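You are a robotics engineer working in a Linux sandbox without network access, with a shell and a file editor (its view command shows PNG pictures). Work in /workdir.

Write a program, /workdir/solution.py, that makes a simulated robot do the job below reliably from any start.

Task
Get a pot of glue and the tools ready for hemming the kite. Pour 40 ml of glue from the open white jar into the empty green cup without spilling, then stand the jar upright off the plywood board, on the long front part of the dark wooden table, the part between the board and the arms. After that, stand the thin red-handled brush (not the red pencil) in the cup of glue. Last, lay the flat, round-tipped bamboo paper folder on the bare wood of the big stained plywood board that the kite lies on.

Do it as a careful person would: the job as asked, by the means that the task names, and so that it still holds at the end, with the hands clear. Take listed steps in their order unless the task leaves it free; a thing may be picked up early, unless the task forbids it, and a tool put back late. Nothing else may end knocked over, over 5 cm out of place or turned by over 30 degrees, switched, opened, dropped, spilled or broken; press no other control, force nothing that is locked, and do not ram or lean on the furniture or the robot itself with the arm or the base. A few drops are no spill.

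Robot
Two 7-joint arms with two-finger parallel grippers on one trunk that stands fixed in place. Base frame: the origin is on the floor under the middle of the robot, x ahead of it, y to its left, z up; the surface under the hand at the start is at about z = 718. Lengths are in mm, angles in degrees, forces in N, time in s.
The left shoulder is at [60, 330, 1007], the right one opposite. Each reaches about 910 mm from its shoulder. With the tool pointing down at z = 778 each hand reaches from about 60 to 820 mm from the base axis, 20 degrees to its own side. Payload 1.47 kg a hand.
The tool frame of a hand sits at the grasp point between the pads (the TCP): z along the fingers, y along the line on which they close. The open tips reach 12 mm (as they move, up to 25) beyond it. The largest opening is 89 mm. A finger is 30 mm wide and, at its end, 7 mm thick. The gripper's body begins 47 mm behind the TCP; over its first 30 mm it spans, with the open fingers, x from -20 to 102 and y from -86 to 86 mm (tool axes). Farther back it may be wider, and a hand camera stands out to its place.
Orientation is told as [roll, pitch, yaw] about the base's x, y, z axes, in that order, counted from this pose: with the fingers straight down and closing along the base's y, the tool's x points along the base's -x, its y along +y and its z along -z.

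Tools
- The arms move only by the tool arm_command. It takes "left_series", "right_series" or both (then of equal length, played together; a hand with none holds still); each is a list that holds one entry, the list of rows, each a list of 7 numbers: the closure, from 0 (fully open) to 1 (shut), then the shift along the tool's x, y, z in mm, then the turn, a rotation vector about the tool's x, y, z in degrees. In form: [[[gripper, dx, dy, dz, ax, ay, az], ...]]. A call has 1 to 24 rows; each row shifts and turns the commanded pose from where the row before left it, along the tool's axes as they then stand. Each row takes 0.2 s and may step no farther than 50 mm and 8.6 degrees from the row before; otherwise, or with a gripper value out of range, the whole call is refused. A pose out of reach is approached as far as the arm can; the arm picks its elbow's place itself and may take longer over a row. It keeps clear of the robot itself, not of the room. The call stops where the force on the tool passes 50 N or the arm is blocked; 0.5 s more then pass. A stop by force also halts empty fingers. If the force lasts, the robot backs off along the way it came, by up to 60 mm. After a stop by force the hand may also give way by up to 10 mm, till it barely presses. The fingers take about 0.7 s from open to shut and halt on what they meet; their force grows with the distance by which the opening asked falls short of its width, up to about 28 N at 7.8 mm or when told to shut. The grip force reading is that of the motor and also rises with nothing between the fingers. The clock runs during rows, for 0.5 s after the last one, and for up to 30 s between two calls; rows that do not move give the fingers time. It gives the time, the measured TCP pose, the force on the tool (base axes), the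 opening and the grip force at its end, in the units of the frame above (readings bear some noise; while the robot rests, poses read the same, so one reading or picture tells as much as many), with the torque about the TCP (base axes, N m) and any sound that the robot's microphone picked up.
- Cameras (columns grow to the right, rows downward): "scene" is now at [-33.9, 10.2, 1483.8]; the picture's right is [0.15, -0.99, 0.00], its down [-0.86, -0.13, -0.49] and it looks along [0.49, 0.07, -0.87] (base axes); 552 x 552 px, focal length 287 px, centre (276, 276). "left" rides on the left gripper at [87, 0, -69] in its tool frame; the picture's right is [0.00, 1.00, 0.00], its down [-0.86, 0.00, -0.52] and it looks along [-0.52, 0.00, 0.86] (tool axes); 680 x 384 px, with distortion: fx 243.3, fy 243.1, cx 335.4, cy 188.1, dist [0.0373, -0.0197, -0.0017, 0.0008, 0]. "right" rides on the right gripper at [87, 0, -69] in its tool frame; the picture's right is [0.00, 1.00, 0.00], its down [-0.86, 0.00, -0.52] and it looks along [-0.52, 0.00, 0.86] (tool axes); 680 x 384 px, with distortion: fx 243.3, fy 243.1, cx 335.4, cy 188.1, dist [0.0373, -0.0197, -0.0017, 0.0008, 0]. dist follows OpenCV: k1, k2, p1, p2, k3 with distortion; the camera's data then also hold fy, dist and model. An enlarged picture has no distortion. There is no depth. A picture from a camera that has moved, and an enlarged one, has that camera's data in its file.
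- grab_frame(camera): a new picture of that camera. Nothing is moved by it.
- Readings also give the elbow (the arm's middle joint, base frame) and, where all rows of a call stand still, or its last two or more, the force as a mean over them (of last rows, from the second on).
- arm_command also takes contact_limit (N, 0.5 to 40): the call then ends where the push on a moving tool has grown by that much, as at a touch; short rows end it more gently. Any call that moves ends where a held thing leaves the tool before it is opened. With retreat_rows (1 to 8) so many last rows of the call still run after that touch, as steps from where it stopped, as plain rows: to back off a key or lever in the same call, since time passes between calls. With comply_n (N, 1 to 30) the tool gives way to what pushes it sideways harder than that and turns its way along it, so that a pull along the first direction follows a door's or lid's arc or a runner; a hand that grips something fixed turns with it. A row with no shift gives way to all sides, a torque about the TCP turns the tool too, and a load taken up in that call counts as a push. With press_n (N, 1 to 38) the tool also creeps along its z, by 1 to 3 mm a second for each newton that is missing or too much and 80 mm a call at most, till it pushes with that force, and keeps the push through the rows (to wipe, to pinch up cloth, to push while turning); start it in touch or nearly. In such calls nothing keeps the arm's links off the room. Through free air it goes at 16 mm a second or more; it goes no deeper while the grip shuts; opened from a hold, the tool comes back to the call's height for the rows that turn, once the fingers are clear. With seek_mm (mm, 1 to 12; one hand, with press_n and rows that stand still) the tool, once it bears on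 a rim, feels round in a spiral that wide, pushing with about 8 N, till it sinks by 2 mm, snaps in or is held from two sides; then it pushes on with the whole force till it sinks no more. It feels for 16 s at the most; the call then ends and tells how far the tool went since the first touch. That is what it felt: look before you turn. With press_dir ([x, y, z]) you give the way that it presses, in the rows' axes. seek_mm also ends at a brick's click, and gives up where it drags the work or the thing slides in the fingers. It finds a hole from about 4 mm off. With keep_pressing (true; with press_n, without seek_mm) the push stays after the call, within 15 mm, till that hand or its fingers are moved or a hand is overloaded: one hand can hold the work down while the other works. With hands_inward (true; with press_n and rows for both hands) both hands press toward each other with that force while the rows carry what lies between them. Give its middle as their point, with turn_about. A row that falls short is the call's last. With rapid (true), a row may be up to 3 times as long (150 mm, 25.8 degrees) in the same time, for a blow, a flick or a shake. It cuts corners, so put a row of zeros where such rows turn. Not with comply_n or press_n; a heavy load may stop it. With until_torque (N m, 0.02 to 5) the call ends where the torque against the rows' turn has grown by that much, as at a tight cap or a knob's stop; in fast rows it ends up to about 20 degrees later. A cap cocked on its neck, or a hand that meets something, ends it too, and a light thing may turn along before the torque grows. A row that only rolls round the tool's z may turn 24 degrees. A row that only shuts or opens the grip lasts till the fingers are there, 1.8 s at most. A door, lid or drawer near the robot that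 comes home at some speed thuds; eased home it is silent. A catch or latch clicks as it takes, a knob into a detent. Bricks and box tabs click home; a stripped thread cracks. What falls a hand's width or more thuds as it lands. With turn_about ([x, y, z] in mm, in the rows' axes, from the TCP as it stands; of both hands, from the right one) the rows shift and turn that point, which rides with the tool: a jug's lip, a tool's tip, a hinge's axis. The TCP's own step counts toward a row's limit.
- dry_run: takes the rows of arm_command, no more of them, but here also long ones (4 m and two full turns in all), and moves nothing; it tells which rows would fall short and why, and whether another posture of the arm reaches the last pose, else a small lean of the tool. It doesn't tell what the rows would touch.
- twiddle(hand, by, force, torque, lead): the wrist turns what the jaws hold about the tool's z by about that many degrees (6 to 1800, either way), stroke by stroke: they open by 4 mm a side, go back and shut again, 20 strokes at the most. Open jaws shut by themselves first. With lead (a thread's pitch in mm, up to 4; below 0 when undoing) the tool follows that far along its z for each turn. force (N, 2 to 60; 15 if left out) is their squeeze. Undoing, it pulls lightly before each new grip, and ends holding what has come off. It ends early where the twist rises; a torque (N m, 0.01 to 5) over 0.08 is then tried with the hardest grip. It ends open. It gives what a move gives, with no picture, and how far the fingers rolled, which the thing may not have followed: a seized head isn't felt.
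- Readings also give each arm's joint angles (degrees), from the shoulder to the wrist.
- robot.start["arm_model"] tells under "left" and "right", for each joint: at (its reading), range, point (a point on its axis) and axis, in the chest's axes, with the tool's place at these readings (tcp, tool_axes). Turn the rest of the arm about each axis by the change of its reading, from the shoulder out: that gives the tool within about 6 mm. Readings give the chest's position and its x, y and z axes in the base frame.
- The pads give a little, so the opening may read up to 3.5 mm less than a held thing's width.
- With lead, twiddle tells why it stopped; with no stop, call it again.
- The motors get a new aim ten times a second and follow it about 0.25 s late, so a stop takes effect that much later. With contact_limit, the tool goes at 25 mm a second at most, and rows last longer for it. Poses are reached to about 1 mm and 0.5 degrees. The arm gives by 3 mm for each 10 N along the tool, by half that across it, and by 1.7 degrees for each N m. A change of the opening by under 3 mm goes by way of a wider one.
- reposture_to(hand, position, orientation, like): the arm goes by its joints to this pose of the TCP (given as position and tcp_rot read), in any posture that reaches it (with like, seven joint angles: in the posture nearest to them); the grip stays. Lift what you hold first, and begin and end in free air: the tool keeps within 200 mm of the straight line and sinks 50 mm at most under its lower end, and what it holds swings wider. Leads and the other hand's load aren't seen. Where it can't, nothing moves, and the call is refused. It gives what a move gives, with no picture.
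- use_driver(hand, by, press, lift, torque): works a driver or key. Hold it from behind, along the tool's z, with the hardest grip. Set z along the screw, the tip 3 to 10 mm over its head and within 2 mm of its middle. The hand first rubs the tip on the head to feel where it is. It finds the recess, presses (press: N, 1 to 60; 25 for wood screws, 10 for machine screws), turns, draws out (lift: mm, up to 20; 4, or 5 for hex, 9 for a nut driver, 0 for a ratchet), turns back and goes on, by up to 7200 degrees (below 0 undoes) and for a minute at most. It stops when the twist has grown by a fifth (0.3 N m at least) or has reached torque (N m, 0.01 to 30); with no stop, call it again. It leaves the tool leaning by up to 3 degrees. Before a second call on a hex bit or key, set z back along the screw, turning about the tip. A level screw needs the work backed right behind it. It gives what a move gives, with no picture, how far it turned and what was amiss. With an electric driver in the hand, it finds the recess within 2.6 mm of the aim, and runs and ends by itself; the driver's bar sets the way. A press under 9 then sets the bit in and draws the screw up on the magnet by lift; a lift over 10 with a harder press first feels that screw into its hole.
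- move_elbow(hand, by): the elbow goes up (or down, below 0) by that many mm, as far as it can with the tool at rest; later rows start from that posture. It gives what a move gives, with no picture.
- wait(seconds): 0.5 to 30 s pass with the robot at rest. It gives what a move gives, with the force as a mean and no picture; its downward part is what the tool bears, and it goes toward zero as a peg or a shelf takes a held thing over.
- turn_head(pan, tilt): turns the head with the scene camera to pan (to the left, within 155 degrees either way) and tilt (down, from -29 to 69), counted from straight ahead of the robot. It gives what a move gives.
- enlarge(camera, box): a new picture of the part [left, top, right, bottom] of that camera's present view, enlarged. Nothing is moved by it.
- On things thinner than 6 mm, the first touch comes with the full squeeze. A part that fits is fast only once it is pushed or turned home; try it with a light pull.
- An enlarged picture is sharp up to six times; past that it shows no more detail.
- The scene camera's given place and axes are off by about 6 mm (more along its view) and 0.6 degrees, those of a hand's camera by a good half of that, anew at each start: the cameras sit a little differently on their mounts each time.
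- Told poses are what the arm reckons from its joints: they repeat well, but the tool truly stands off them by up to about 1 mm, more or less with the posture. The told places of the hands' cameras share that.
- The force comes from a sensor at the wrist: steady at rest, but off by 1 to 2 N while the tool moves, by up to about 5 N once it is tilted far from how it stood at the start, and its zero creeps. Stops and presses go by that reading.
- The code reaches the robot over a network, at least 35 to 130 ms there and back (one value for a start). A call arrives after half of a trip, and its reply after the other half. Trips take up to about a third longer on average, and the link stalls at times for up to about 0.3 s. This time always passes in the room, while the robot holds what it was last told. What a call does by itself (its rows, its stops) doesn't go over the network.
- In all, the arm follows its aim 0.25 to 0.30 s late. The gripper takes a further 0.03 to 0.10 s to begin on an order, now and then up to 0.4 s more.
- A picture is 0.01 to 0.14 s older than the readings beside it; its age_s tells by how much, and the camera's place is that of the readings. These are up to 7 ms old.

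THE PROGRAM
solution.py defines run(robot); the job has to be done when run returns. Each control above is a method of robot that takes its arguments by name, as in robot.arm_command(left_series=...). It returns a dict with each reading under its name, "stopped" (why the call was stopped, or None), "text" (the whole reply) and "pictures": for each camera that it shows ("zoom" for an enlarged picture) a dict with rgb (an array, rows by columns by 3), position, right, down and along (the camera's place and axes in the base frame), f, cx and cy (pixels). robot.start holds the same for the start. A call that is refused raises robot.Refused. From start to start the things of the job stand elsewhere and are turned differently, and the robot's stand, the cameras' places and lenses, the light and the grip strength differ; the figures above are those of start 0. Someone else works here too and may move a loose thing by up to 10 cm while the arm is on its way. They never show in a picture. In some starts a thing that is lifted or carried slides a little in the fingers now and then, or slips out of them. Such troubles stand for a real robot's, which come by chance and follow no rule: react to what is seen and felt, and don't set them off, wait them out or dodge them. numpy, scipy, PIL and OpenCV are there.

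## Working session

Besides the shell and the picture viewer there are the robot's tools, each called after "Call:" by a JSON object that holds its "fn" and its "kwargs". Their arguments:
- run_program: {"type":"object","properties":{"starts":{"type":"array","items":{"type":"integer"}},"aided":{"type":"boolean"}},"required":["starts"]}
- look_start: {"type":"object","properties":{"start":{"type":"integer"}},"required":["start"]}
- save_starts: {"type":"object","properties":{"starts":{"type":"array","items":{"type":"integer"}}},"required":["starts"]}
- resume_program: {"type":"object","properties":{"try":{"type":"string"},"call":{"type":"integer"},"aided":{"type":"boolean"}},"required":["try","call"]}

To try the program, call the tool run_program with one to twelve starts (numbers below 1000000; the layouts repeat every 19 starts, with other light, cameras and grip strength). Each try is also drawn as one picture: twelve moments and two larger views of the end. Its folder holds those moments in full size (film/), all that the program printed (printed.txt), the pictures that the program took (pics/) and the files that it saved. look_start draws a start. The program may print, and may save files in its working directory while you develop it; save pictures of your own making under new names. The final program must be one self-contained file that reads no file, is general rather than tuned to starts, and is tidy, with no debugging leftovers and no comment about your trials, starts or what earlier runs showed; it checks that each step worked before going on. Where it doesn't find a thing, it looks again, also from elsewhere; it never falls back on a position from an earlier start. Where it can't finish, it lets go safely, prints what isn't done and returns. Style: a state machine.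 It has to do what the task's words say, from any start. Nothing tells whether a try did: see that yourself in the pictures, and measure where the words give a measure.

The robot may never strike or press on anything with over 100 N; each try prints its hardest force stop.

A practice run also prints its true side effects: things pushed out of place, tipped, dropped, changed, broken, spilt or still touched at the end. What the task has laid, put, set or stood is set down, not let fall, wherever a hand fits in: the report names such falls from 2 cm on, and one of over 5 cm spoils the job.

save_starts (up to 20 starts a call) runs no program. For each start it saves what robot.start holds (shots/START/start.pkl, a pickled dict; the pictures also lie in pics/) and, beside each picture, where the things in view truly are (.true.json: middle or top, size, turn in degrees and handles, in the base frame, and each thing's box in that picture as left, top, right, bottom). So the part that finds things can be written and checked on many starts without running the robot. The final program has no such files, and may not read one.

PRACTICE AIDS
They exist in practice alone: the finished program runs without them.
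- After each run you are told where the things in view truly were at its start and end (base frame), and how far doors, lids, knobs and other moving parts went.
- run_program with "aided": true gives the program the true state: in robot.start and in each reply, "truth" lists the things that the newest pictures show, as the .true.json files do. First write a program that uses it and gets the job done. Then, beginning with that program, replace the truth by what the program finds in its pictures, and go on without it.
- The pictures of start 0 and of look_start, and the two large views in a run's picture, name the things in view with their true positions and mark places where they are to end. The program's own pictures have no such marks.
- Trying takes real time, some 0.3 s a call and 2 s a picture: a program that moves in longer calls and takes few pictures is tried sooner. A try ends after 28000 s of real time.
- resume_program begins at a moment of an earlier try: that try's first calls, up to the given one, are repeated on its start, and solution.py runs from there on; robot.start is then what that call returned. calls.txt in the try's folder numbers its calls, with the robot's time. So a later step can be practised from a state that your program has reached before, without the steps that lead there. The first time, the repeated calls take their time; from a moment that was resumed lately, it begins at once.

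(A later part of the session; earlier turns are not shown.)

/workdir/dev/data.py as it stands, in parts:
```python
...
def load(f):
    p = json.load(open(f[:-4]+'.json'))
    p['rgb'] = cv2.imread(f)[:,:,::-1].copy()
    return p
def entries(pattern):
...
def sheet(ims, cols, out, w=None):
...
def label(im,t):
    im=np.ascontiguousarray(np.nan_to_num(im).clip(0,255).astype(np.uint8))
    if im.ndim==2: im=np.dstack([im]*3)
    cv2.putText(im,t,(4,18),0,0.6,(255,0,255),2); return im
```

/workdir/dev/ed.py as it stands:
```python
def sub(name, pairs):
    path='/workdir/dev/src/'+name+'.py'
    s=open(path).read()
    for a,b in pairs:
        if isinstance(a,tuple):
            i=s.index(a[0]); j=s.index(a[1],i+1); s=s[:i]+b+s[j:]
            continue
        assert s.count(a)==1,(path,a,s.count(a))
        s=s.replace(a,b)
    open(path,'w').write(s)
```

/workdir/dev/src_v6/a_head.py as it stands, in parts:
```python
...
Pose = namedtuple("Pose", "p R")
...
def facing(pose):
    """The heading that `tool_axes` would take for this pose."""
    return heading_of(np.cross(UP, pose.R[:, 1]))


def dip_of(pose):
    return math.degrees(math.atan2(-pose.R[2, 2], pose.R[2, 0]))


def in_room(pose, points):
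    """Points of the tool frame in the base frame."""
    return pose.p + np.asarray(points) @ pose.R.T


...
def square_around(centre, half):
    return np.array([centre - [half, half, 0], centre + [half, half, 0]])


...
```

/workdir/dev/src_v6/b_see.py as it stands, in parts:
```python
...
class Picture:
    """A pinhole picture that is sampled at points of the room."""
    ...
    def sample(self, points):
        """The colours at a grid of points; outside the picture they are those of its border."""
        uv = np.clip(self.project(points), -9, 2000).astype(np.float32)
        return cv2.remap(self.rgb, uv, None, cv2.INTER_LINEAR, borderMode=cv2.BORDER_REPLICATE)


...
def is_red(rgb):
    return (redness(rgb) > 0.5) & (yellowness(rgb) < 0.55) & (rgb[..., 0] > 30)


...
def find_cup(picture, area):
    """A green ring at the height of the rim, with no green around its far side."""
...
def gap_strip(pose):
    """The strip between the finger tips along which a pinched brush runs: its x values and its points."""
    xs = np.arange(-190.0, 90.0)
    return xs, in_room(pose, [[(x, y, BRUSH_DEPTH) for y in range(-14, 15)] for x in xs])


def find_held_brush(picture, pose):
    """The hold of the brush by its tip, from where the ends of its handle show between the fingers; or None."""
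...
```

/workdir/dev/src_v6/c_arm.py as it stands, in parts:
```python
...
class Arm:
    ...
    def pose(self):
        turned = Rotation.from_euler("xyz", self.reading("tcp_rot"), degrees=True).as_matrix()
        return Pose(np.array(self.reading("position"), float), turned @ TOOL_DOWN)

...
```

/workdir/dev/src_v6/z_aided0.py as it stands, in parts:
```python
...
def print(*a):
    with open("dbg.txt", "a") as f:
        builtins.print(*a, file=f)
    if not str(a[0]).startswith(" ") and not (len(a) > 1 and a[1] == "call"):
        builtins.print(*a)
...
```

View /tmp/map.png

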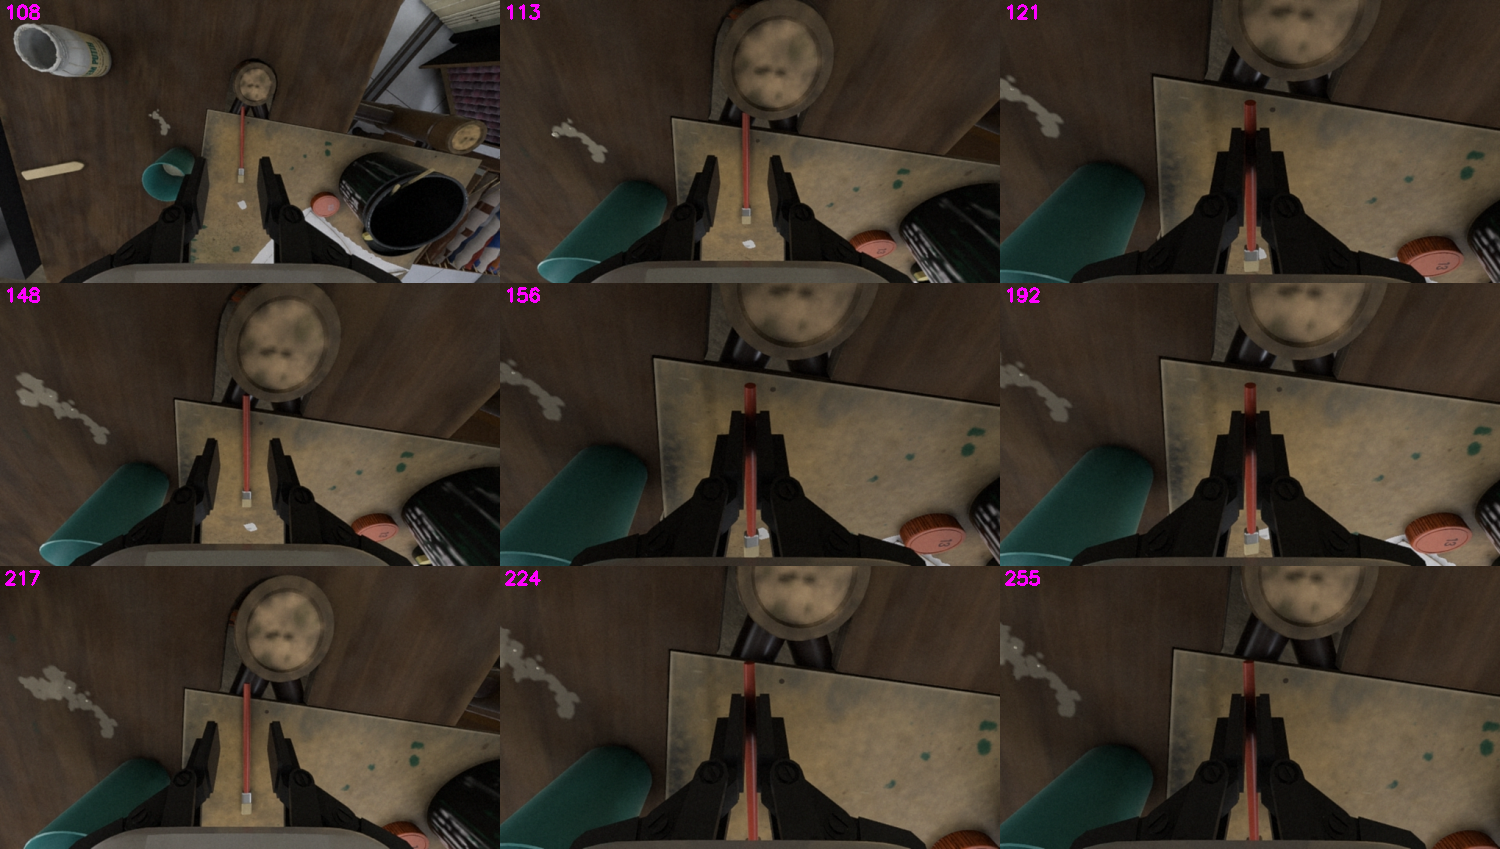

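```bash
cd /workdir; cat > dev/h1.py <<'E'
import sys; sys.path.insert(0,'/workdir/dev')
from data import *
exec(''.join(open(f'/workdir/dev/src/{n}.py').read()+'\n' for n in ('a_head','b_see')))
LP=np.array([87,0,-69.]); LA=np.column_stack([[0,1,0],[-0.857,0,-0.515],[-0.515,0,0.857]])
def pose_of(p):
    R=Rotation.from_matrix(p.axes@LA.T).as_matrix(); return Pose(p.position-R@LP,R)
if __name__=='__main__':
  for n in (121,156,192,224,255):
    p=Picture(load(f'/workdir/runs/030_start300/pics/{n:03d}_zoom.png')); pose=pose_of(p)
    xs,strip=gap_strip(pose); rgb=p.sample(strip)
    print(n,find_held_brush(p,pose)); print(''.join('R' if r>=3 else ('.' if m>30 else '_') for r,m in zip(is_red(rgb).sum(1),rgb[...,0].max(1))))
    print([tuple(rgb[i,rgb[i,:,0].argmax()].astype(int).tolist()) for i in range(150,230,8)])
E
python3 dev/h1.py; sed -n 80,125p runs/030_start301/calls.txt | tr '\n' ';'; ls runs/030_start301/pics | grep png | tr '\n' ' '
```

```text
121 None
........................................................................................RRRRRRRRRRRRRRRRRRRRRRRRRRRRRRRRRRRRRRRRRRRRRRRRRRRRRRRRRRRRRRRRRRRRRRRRRRRRRRRRRRRRRRRRR..___________.............RRRRRRRRRRRRRRRRR............................................................
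[(119, 65, 62), (114, 68, 64), (104, 66, 65), (77, 57, 57), (21, 13, 8), (37, 29, 19), (107, 90, 62), (99, 83, 58), (93, 43, 33), (74, 64, 49)]
156 None
.....................................................................................RRRRRRRRRRRRRRRRRRRRRRRRRRRRRRRRRRRRRRRRRRRRRRRRRRRRRRRRRRRRRRRRRRRRRRRRRRRRRRRRRRRRRRRRRRR...___________..............RRRRRRRRRRRRRRRRR...........................................................
[(114, 65, 62), (109, 66, 65), (104, 68, 66), (75, 60, 59), (20, 11, 8), (35, 26, 13), (106, 87, 56), (99, 82, 54), (89, 41, 33), (75, 65, 48)]
192 None
.........................................................................................RRRRRRRRRRRRRRRRRRRRRRRRRRRRRRRRRRRRRRRRRRRRRRRRRRRRRRRRRRRRRRRRRRRRRRRRRRRRRRRRRRRRRRRRR.__.________..............RRRRRRRRRRRRRRRRR...........................................................
[(135, 76, 68), (122, 73, 70), (117, 74, 71), (88, 66, 67), (28, 14, 11), (43, 33, 19), (123, 104, 74), (114, 93, 63), (105, 51, 41), (85, 74, 56)]
224 Hold(point=array([-140.35912459,    0.        ,    2.7524322 ]), dip=np.float64(-8.008557981069234))
.................................................RRRRRRRRRRRRRRRRRRRRRRRRRRRRRRRRRRRRRRRRRRRRRRRRRRRRRRRRRRRRRRRRRRRRRRRRRRRRRRRRRRRRRRRRRRRRRRRRRRRRRRRRRRRRRRRRRRRRRRRRRRRRRRR....._._______..............RRRRRRRRRRRRRRRRRRRR........................................................
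[(115, 76, 77), (105, 66, 64), (97, 67, 68), (68, 56, 59), (30, 19, 14), (35, 28, 16), (106, 88, 61), (99, 82, 60), (117, 61, 54), (126, 64, 56)]
255 None
.................................................RRRRRRRRRRRRRRRRRRRRRRRRRRRRRRRRRRRRRRRRRRRRRRRRRRRRRRRRRRRRRRRRRRRRRRRRRRRRRRRRRRRRRRRRRRRRRRRRRRRRRRRRRRRRRRRRRRRRRRRRRRRRRR...____________...............RRRRRRRRRRRRRRRRRRR.R......................................................
[(116, 79, 81), (102, 69, 69), (87, 57, 58), (64, 51, 54), (27, 14, 11), (38, 31, 20), (100, 83, 56), (91, 77, 55), (107, 57, 50), (119, 66, 59)]
80 65.2 s dry_run;81 69.6 s arm_command;82 69.7 s enlarge;83 70.9 s arm_command;84 74.7 s arm_command;85 75.9 s arm_command;86 77.9 s arm_command;87 79.7 s arm_command;88 82.0 s reposture_to;89 83.1 s turn_head;90 83.2 s grab_frame;91 83.2 s enlarge;92 83.3 s enlarge;93 83.6 s enlarge;94 83.7 s enlarge;95 83.9 s enlarge;96 84.0 s enlarge;97 84.1 s enlarge;98 86.0 s enlarge;99 89.6 s reposture_to;100 90.8 s arm_command;101 90.9 s enlarge;102 91.2 s dry_run;103 92.8 s arm_command;104 94.7 s arm_command;105 94.7 s enlarge;106 95.8 s arm_command;107 98.9 s arm_command;108 99.8 s arm_command;109 101.0 s arm_command;110 102.2 s arm_command;111 103.2 s arm_command;112 103.3 s enlarge;113 103.7 s dry_run;114 109.3 s arm_command;115 113.1 s arm_command;116 113.2 s enlarge;117 113.2 s enlarge;118 113.3 s enlarge;119 115.8 s arm_command;120 115.8 s enlarge;121 121.1 s arm_command;122 122.4 s arm_command;123 124.0 s arm_command;124 125.3 s arm_command;125 128.7 s reposture_to;000_left.png 000_right.png 000_scene.png 005_scene.png 006_zoom.png 007_zoom.png 008_zoom.png 009_zoom.png 013_zoom.png 017_zoom.png 020_zoom.png 023_zoom.png 027_zoom.png 031_zoom.png 032_zoom.png 034_zoom.png 036_zoom.png 037_zoom.png 038_zoom.png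 042_zoom.png 043_zoom.png 045_zoom.png 046_zoom.png 048_zoom.png 049_zoom.png 052_zoom.png 053_zoom.png 055_zoom.png 056_zoom.png 058_zoom.png 059_zoom.png 061_zoom.png 062_zoom.png 065_zoom.png 066_zoom.png 068_zoom.png 069_zoom.png 071_zoom.png 072_zoom.png 074_zoom.png 075_zoom.png 077_zoom.png 078_zoom.png 081_zoom.png 082_zoom.png 085_zoom.png 089_zoom.png 093_zoom.png 103_scene.png 104_zoom.png 105_zoom.png 106_zoom.png 107_zoom.png 108_zoom.png 109_zoom.png 110_zoom.png 111_zoom.png 115_zoom.png 120_zoom.png 128_zoom.png 133_zoom.png 134_zoom.png 135_zoom.png 138_zoom.png 147_scene.png 148_zoom.png 149_zoom.png 150_zoom.png 151_zoom.png 152_zoom.png 156_zoom.png 160_zoom.png 180_scene.png 181_zoom.png 182_zoom.png 183_zoom.png 184_zoom.png 185_zoom.png 
```

```bash
cd /workdir; cat > dev/h2.py <<'E'
import sys; sys.path.insert(0,'/workdir/dev')
from h1 import *
import pickle
out={}
for e in entries('02[4678]_*'):
    if e['state'] in ('BRING_BRUSH','STAND_BRUSH') and e['camera']!='scene' and not e.get('finds'):
        s=load(e['file']); pose=Pose(np.array(e['p']),np.array(e['R']))
        for g in (1,0.6,0.4,1.5):
            t=dict(s); t['rgb']=np.clip(s['rgb']*float(g),0,255)
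            h=find_held_brush(Picture(t),pose)
            out[e['run'],e['n'],g]=h and np.r_[h.point[[0,2]],h.dip].round(1)
pickle.dump(out,open(sys.argv[1],'wb'))
for g in (1,0.6,0.4,1.5):
    ks=[k for k in out if k[2]==g]
    d=[np.abs(out[k]-out[k[0],k[1],1]) for k in ks if out[k] is not None and out[k[0],k[1],1] is not None]
    print(g,len(ks),'none',sum(out[k] is None for k in ks),np.quantile(d,[.9,1],axis=0).round(1).tolist())
E
python3 dev/h2.py /tmp/a.pkl
python3 - <<'E'
import sys; sys.path.insert(0,'dev')
from ed import sub
sub('b_see',[("""    total = np.cumsum(red - 0.4)
""","""    in_shadow_of_fingers = abs(xs) < 18
    total = np.cumsum(red - np.where(in_shadow_of_fingers, 0.03, 0.4))
""")])
E
python3 dev/h2.py /tmp/b.pkl; python3 dev/h1.py | grep -v "^\[\|^\.\."
python3 - <<'E'
import pickle, numpy as np
a,b=[pickle.load(open(f'/tmp/{n}.pkl','rb')) for n in 'ab']
for k in a:
    if k[2]==1 and ((a[k] is None)!=(b[k] is None) or (a[k] is not None and np.abs(a[k]-b[k]).max()>0.5)): print(k,a[k],b[k])
v=np.array([x for k,x in b.items() if k[2]==1 and x is not None]); print(np.quantile(v,[0,.05,.5,.95,1],axis=0))
import sys; sys.path.insert(0,'/workdir/dev')
from data import *
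ims=[]
for n in (106,128,133,134,135,138,149,151,182):
    im=load(f'/workdir/runs/030_start301/pics/{n:03d}_zoom.png')['rgb']; s=500/max(im.shape[:2]); im=cv2.resize(im,None,fx=s,fy=s,interpolation=cv2.INTER_AREA); ims.append(label(im,str(n)))
sheet(ims,3,'/tmp/map.png',1200)
E
```

```text
1 240 none 0 [[0.0, 0.0, 0.0], [0.0, 0.0, 0.0]]
0.6 240 none 4 [[0.1, 0.6, 0.2], [6.0, 17.8, 7.4]]
0.4 240 none 114 [[0.9, 0.6, 0.3], [1.9, 1.2, 0.6]]
1.5 240 none 0 [[0.1, 0.6, 0.2], [2.7, 1.8, 0.8]]
1 240 none 0 [[0.0, 0.0, 0.0], [0.0, 0.0, 0.0]]
0.6 240 none 0 [[0.1, 0.6, 0.2], [6.0, 17.8, 7.4]]
0.4 240 none 0 [[0.8, 0.6, 0.3], [8.7, 23.3, 9.8]]
1.5 240 none 0 [[0.1, 0.6, 0.2], [2.7, 1.8, 0.8]]
121 Hold(point=array([-143.07496718,    0.        ,   25.45646788]), dip=np.float64(1.183778207857122))
156 Hold(point=array([-142.42085243,    0.        ,   23.0859623 ]), dip=np.float64(0.23573077157698247))
192 Hold(point=array([-142.06305504,    0.        ,   25.47165882]), dip=np.float64(1.1983318383601327))
224 Hold(point=array([-140.35912459,    0.        ,    2.7524322 ]), dip=np.float64(-8.008557981069234))
255 Hold(point=array([-138.34122853,    0.        ,    1.60445256]), dip=np.float64(-8.5892308090691))
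[[-144.9     -7.2    -12.6  ]
 [-143.015   14.095   -3.605]
 [-136.85    21.9     -0.3  ]
 [-130.295   43.3      8.505]
 [-128.4     52.6     12.7  ]]
```

View /tmp/map.png

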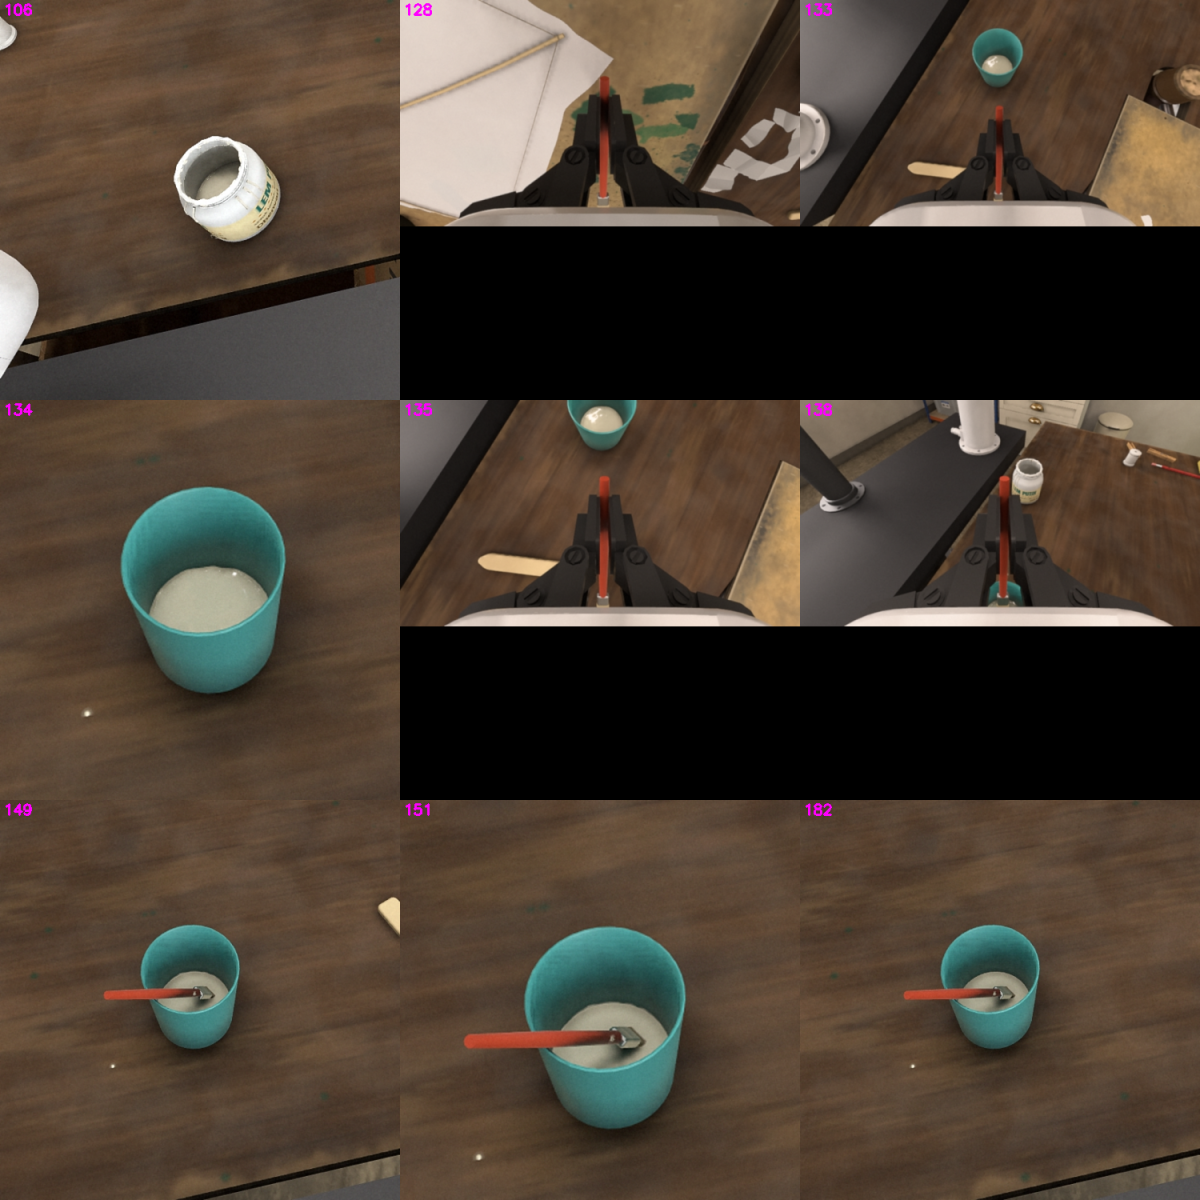

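```bash
cd /workdir; cat > dev/h3.py <<'E'
import sys; sys.path.insert(0,'/workdir/dev')
from h1 import *
for n in (128,135,138):
    p=Picture(load(f'/workdir/runs/030_start301/pics/{n:03d}_zoom.png')); pose=pose_of(p)
    xs,strip=gap_strip(pose); rgb=p.sample(strip)
    h=find_held_brush(p,pose)
    print(n,h,pose.p.round(),round(dip_of(pose)),round(facing(pose)),'tip',in_room(pose,h.point).round()); print(''.join('R' if r>=3 else ('.' if m>30 else '_') for r,m in zip(is_red(rgb).sum(1),rgb[...,0].max(1))))
p=Picture(load(f'/workdir/runs/030_start301/pics/133_zoom.png')); print(find_cup(p,square_around(np.array([330,-37,718.]),100)))
for n in (32,34,37):
    p=Picture(load(f'/workdir/runs/030_start301/pics/{n:03d}_zoom.png')); print(n,find_cup(p,square_around(np.array([330,-37,718.]),100)))
for n in (7,105,109,134,149,182):
    p=Picture(load(f'/workdir/runs/030_start301/pics/{n:03d}_zoom.png')); print(n,find_cup(p,square_around(np.array([330,-37,718.]),100)))
E
python3 dev/h3.py; for d in runs/027_* runs/028_*; do echo -n "$(basename $d | cut -c10-) "; grep "lens error" $d/dbg.txt | tail -1 | tr '\n' ' '; grep "^   brush" $d/dbg.txt | tail -3 | awk '{printf "%s ", $NF}'; grep "^BRING_BRUSH call" $d/dbg.txt | tail -1 | cut -d' ' -f8; done
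```

```text
128 Hold(point=array([-138.80703705,    0.        ,   26.75687521]), dip=np.float64(1.7565720656104127)) [ 719. -475.  789.] 91 -87 tip [ 711. -336.  764.]
..............................................................................................RRRRRRRRRRRRRRRRRRRRRRRRRRRRRRRRRRRRRRRRRRRRRRRRRRRRRRRRRRRRRRRRRRRRRRRRRRRRRRRRRRRRRRRRRRRRRRRR.................RRRRRRRRRRRRRRRRR........................................................
135 Hold(point=array([-137.00607206,    0.        ,   25.5534979 ]), dip=np.float64(1.2767578890331397)) [ 393. -158.  885.] 51 118 tip [ 435. -238.  779.]
..............................................................................................RRRRRRRRRRRRRRRRRRRRRRRRRRRRRRRRRRRRRRRRRRRRRRRRRRRRRRRRRRRRRRRRRRRRRRRRRRRRRRRRRRRRRRRRRRRRRRRRRRRRRRRRRRRRRRRRRRRRRRRRRRRRRRRRRRRR......................................................
138 Hold(point=array([-137.00607206,    0.        ,   25.5534979 ]), dip=np.float64(1.276757889033149)) [322. -25. 973.] 15 118 tip [326. -34. 834.]
..............................................................................................RRRRRRRRRRRRRRRRRRRRRRRRRRRRRRRRRRRRRRRRRRRRRRRRRRRRRRRRRRRRRRRRRRRRRRRRRRRRRRRRRRRRRRRRRRRRRRRRRRRRRRRRRRRRRRRRRRRRRRRRRRRRRRRRRRRR......................................................
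Thing(at=array([328.88769149, -32.40613222, 718.        ]), along=None)
32 Thing(at=array([329.39342688, -35.74607815, 718.        ]), along=None)
34 Thing(at=array([328.94024853, -33.14788147, 718.        ]), along=None)
37 Thing(at=array([329.10138328, -33.00569768, 718.        ]), along=None)
7 Thing(at=array([330.0570929 , -35.47063855, 718.        ]), along=None)
105 Thing(at=array([330.06236483, -35.47459516, 718.        ]), along=None)
109 Thing(at=array([330.52339763, -35.06854092, 718.        ]), along=None)
134 Thing(at=array([329.9150986 , -35.42161792, 718.        ]), along=None)
149 Thing(at=array([333.36580011, -42.17058695, 718.        ]), along=None)
182 Thing(at=array([333.37647993, -42.16376758, 718.        ]), along=None)
200    lens error [ 1.3  0.  -6.6] -1.7 -2.6 -2.8 -1.8 right
201    lens error [-0.3 -0.   3.6] 2.2 -0.2 0.2 0.0 right
202    lens error [ 0.6 -0.  -1.3] 0.7 -1.0 -1.5 -0.5 right
203    lens error [ 0.5 -0.   2.9] 3.4 -1.0 -1.3 -0.8 right
204    lens error [ 2.  -0.  -4.1] 1.7 -2.2 -1.9 -1.9 right
205    lens error [-0.5 -0.  -2.4] 1.9 -12.6 -12.0 -12.1 right
206    lens error [ 4.9  0.  -8.5] 2.9 -2.1 -2.1 -2.1 right
207    lens error [ 1.7 -0.  -8. ] 0.7 -3.3 -3.3 -2.6 right
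208    lens error [-1.   0.   2.9] -1.7 1.2 0.8 1.3 right
209    lens error [ 2.7  0.  -7.3] -2.4 -3.5 -3.8 -3.3 right
210    lens error [0.2 0.  2. ] -0.5 -0.8 -0.3 -0.3 right
211    lens error [0.6 0.  0.3] -0.5 -0.7 -0.8 -1.0 right
212    lens error [0. 0. 0.] -0.5 0.0 -0.3 -0.3 right
213    lens error [ 1.2 -0.  -1. ] 1.2 -1.5 -1.3 -0.8 right
214    lens error [-2.  -0.   1.8] 2.2 0.5 0.2 0.8 right
215    lens error [ 4.4 -0.  -1.2] 2.2 12.7 11.6 12.2 left
216    lens error [ 7.2 -0.  -4.7] 0.5 -2.6 -2.0 -1.5 right
217    lens error [ 0.1 -0.   1.5] 0.5 12.2 12.2 12.4 right
218    lens error [ 2.5 -0.  -0.5] 2.9 -1.3 -1.5 -0.8 right
219    lens error [ 4.2  0.  -1.7] 0.0 -1.8 -1.8 -1.6 right
220    lens error [ 3.5 -0.   0.8] 2.9 -1.0 0.5 0.8 right
221    lens error [-1.8 -0.   2.2] 4.6 1.3 1.3 1.3 right
222    lens error [ 4.8  0.  -1.4] 0.0 -4.1 -4.5 -4.2 right
223    lens error [ 3.8  0.  -2.6] -1.0 -2.4 -2.3 -1.8 right
```

```bash
cd /workdir; python3 - <<'E'
import glob,re,numpy as np
for d in sorted(glob.glob('runs/02[678]_*')):
    L=open(d+'/dbg.txt').read().split('\n')
    i=[k for k,l in enumerate(L) if l.startswith('STAND_BRUSH call')]
    if not i: continue
    num=lambda l:np.array([float(x) for x in re.search(r'\[(.*)\]',l).group(1).split()])
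    b=[l for l in L[:i[-1]] if 'confirm' in l and 'cup' in l][-1]; a=[l for l in L[i[-1]:] if 'glimpse' in l and 'cup' in l][0]
    print(d[-3:],(num(a)-num(b)).round(0),end='; ')
E
echo; for d in runs/030_*; do python3 - $d <<'E'
import sys
L=[l.split() for l in open(sys.argv[1]+'/calls.txt') if l[0].isdigit()]
s=[(l[3],float(l[1])) for l in L]
for i in range(5,len(s)-5):
    if [x[0] for x in s[i-4:i+2]]==['enlarge','enlarge','enlarge','arm_command','enlarge','arm_command'] : print(sys.argv[1][-3:],[round(s[k+1][1]-s[k][1],1) for k in range(i,i+4)])
E
done
```

```text
110 [ 1. 19.]; 111 [-0.  1.]; 112 [ 0. -0.]; 113 [ 1. -0.]; 114 [-0.  0.]; 115 [0. 0.]; 116 [0. 0.]; 117 [-0.  0.]; 118 [ 0. -0.]; 126 [0. 0.]; 128 [0. 0.]; 200 [-0.  1.]; 201 [0. 0.]; 202 [0. 0.]; 203 [0. 0.]; 204 [-0.  0.]; 205 [0. 0.]; 206 [-0.  0.]; 207 [0. 0.]; 208 [-0.  0.]; 209 [0. 0.]; 210 [0. 0.]; 211 [0. 0.]; 212 [-0.  0.]; 213 [-14.   8.]; 214 [-0.  0.]; 215 [0. 1.]; 216 [0. 0.]; 217 [0. 0.]; 218 [0. 0.]; 219 [-0.  0.]; 220 [0. 0.]; 221 [-0.  0.]; 222 [-0.  0.]; 223 [-0.  0.]; 
300 [5.2, 1.3, 1.6, 1.2]
301 [5.3, 1.3, 1.6, 1.3]
302 [5.1, 1.2, 1.6, 1.2]
303 [5.2, 1.3, 1.7, 1.3]
304 [5.1, 1.2, 1.6, 1.2]
305 [5.2, 1.1, 1.6, 1.3]
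306 [5.2, 1.2, 1.7, 1.4]
307 [5.2, 1.2, 1.7, 1.2]
308 [5.1, 1.2, 1.7, 1.2]
309 [5.2, 1.2, 1.7, 1.2]
310 [5.1, 1.0, 1.6, 1.2]
311 [5.2, 1.2, 1.5, 1.2]
```

```bash
cd /workdir; for r in 026_start110 028_start213; do grep -A14 "^BRING_BRUSH call" runs/$r/dbg.txt | tail -16 | cut -c1-170; done; python3 - <<'E'
import sys; sys.path.insert(0,'/workdir/dev')
from h1 import *
ims=[]
for r in ('026_start110','028_start213'):
    es=list(entries(r)); i=[k for k,e in enumerate(es) if e['state']=='STAND_BRUSH'][-1]
    print(r,facing(Pose(np.array(es[i]['p']),np.array(es[i]['R']))))
    for e in (es[i-2],es[i],es[i+5]):
        im=load(e['file'])['rgb']; s=450/max(im.shape[:2]); im=cv2.resize(im,None,fx=s,fy=s,interpolation=cv2.INTER_AREA); ims.append(label(im,str(e['n'])))
sheet(ims,3,'/tmp/map.png')
E
```

```text
BRING_BRUSH call 100 t 111.1 cpu 11 left [24, 51, -2, 71, 2, 58, 121] w 6.8
   brush 101 [-136.     0.    18.3] -1.8
   confirm 105 cup [552.3 -28.4]
   head [0. 0. 0.]
STAND_BRUSH call 106 t 118.6 cpu 12 left [66, 38, -4, 84, -38, 76, 123] w 6.8
   brush 107 [-133.3    0.    15.2] -3.1
   brush 109 [-132.3    0.    15.8] -2.9
SURVEY call 113 t 131.1 cpu 12 left [70, 40, -13, 81, -55, 87, 122] w 38.0
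   glimpse 118 cup [553.6  -9.6]
   glimpse 119 jar [384. 167.]
   glimpse 121 folder [275.6 -87.7]
TAKE_FOLDER call 121 t 136.4 cpu 14 left [-35, 0, -10, 98, 0, 82, -45] w 38.0
   confirm 124 folder [275.9 -99.9]
   confirm 128 folder [ 274.3 -100. ]
   stop 130 arm_command stopped in row 14 (right hand): the force on the tool changed by as much as [274.2, -99.3, 740.9] [0.2, 0.8, 0.8]
BRING_BRUSH call 110 t 101.4 cpu 10 right [11, 41, 2, 88, -2, 50, -82] w 6.8
   brush 111 [-137.     0.    18.9] -1.5
   confirm 114 cup [525.8  19.5]
   head [0. 0. 0.]
STAND_BRUSH call 115 t 105.4 cpu 10 right [1, 60, 26, 48, 13, 96, -120] w 6.8
   brush 116 [-134.9    0.    19.5] -1.3
   brush 118 [-134.8    0.    20.7] -0.8
SURVEY call 122 t 117.2 cpu 10 right [-2, 63, 35, 48, 29, 106, -113] w 38.0
   glimpse 127 cup [511.4  28. ]
   glimpse 128 jar None
   glimpse 132 folder [ 359.6 -317.4]
TAKE_FOLDER call 132 t 121.2 cpu 13 right [-42, 1, -3, 98, 0, 82, -45] w 38.0
   confirm 135 folder [ 376.7 -329. ]
   confirm 139 folder [ 377.3 -325. ]
   stop 141 arm_command stopped in row 14 (right hand): the force on the tool changed by as much as [378.4, -324.3, 740.2] [-0.1, -0.3, 0.6]
026_start110 45.60682564419747
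028_start213 138.10466550775024
```

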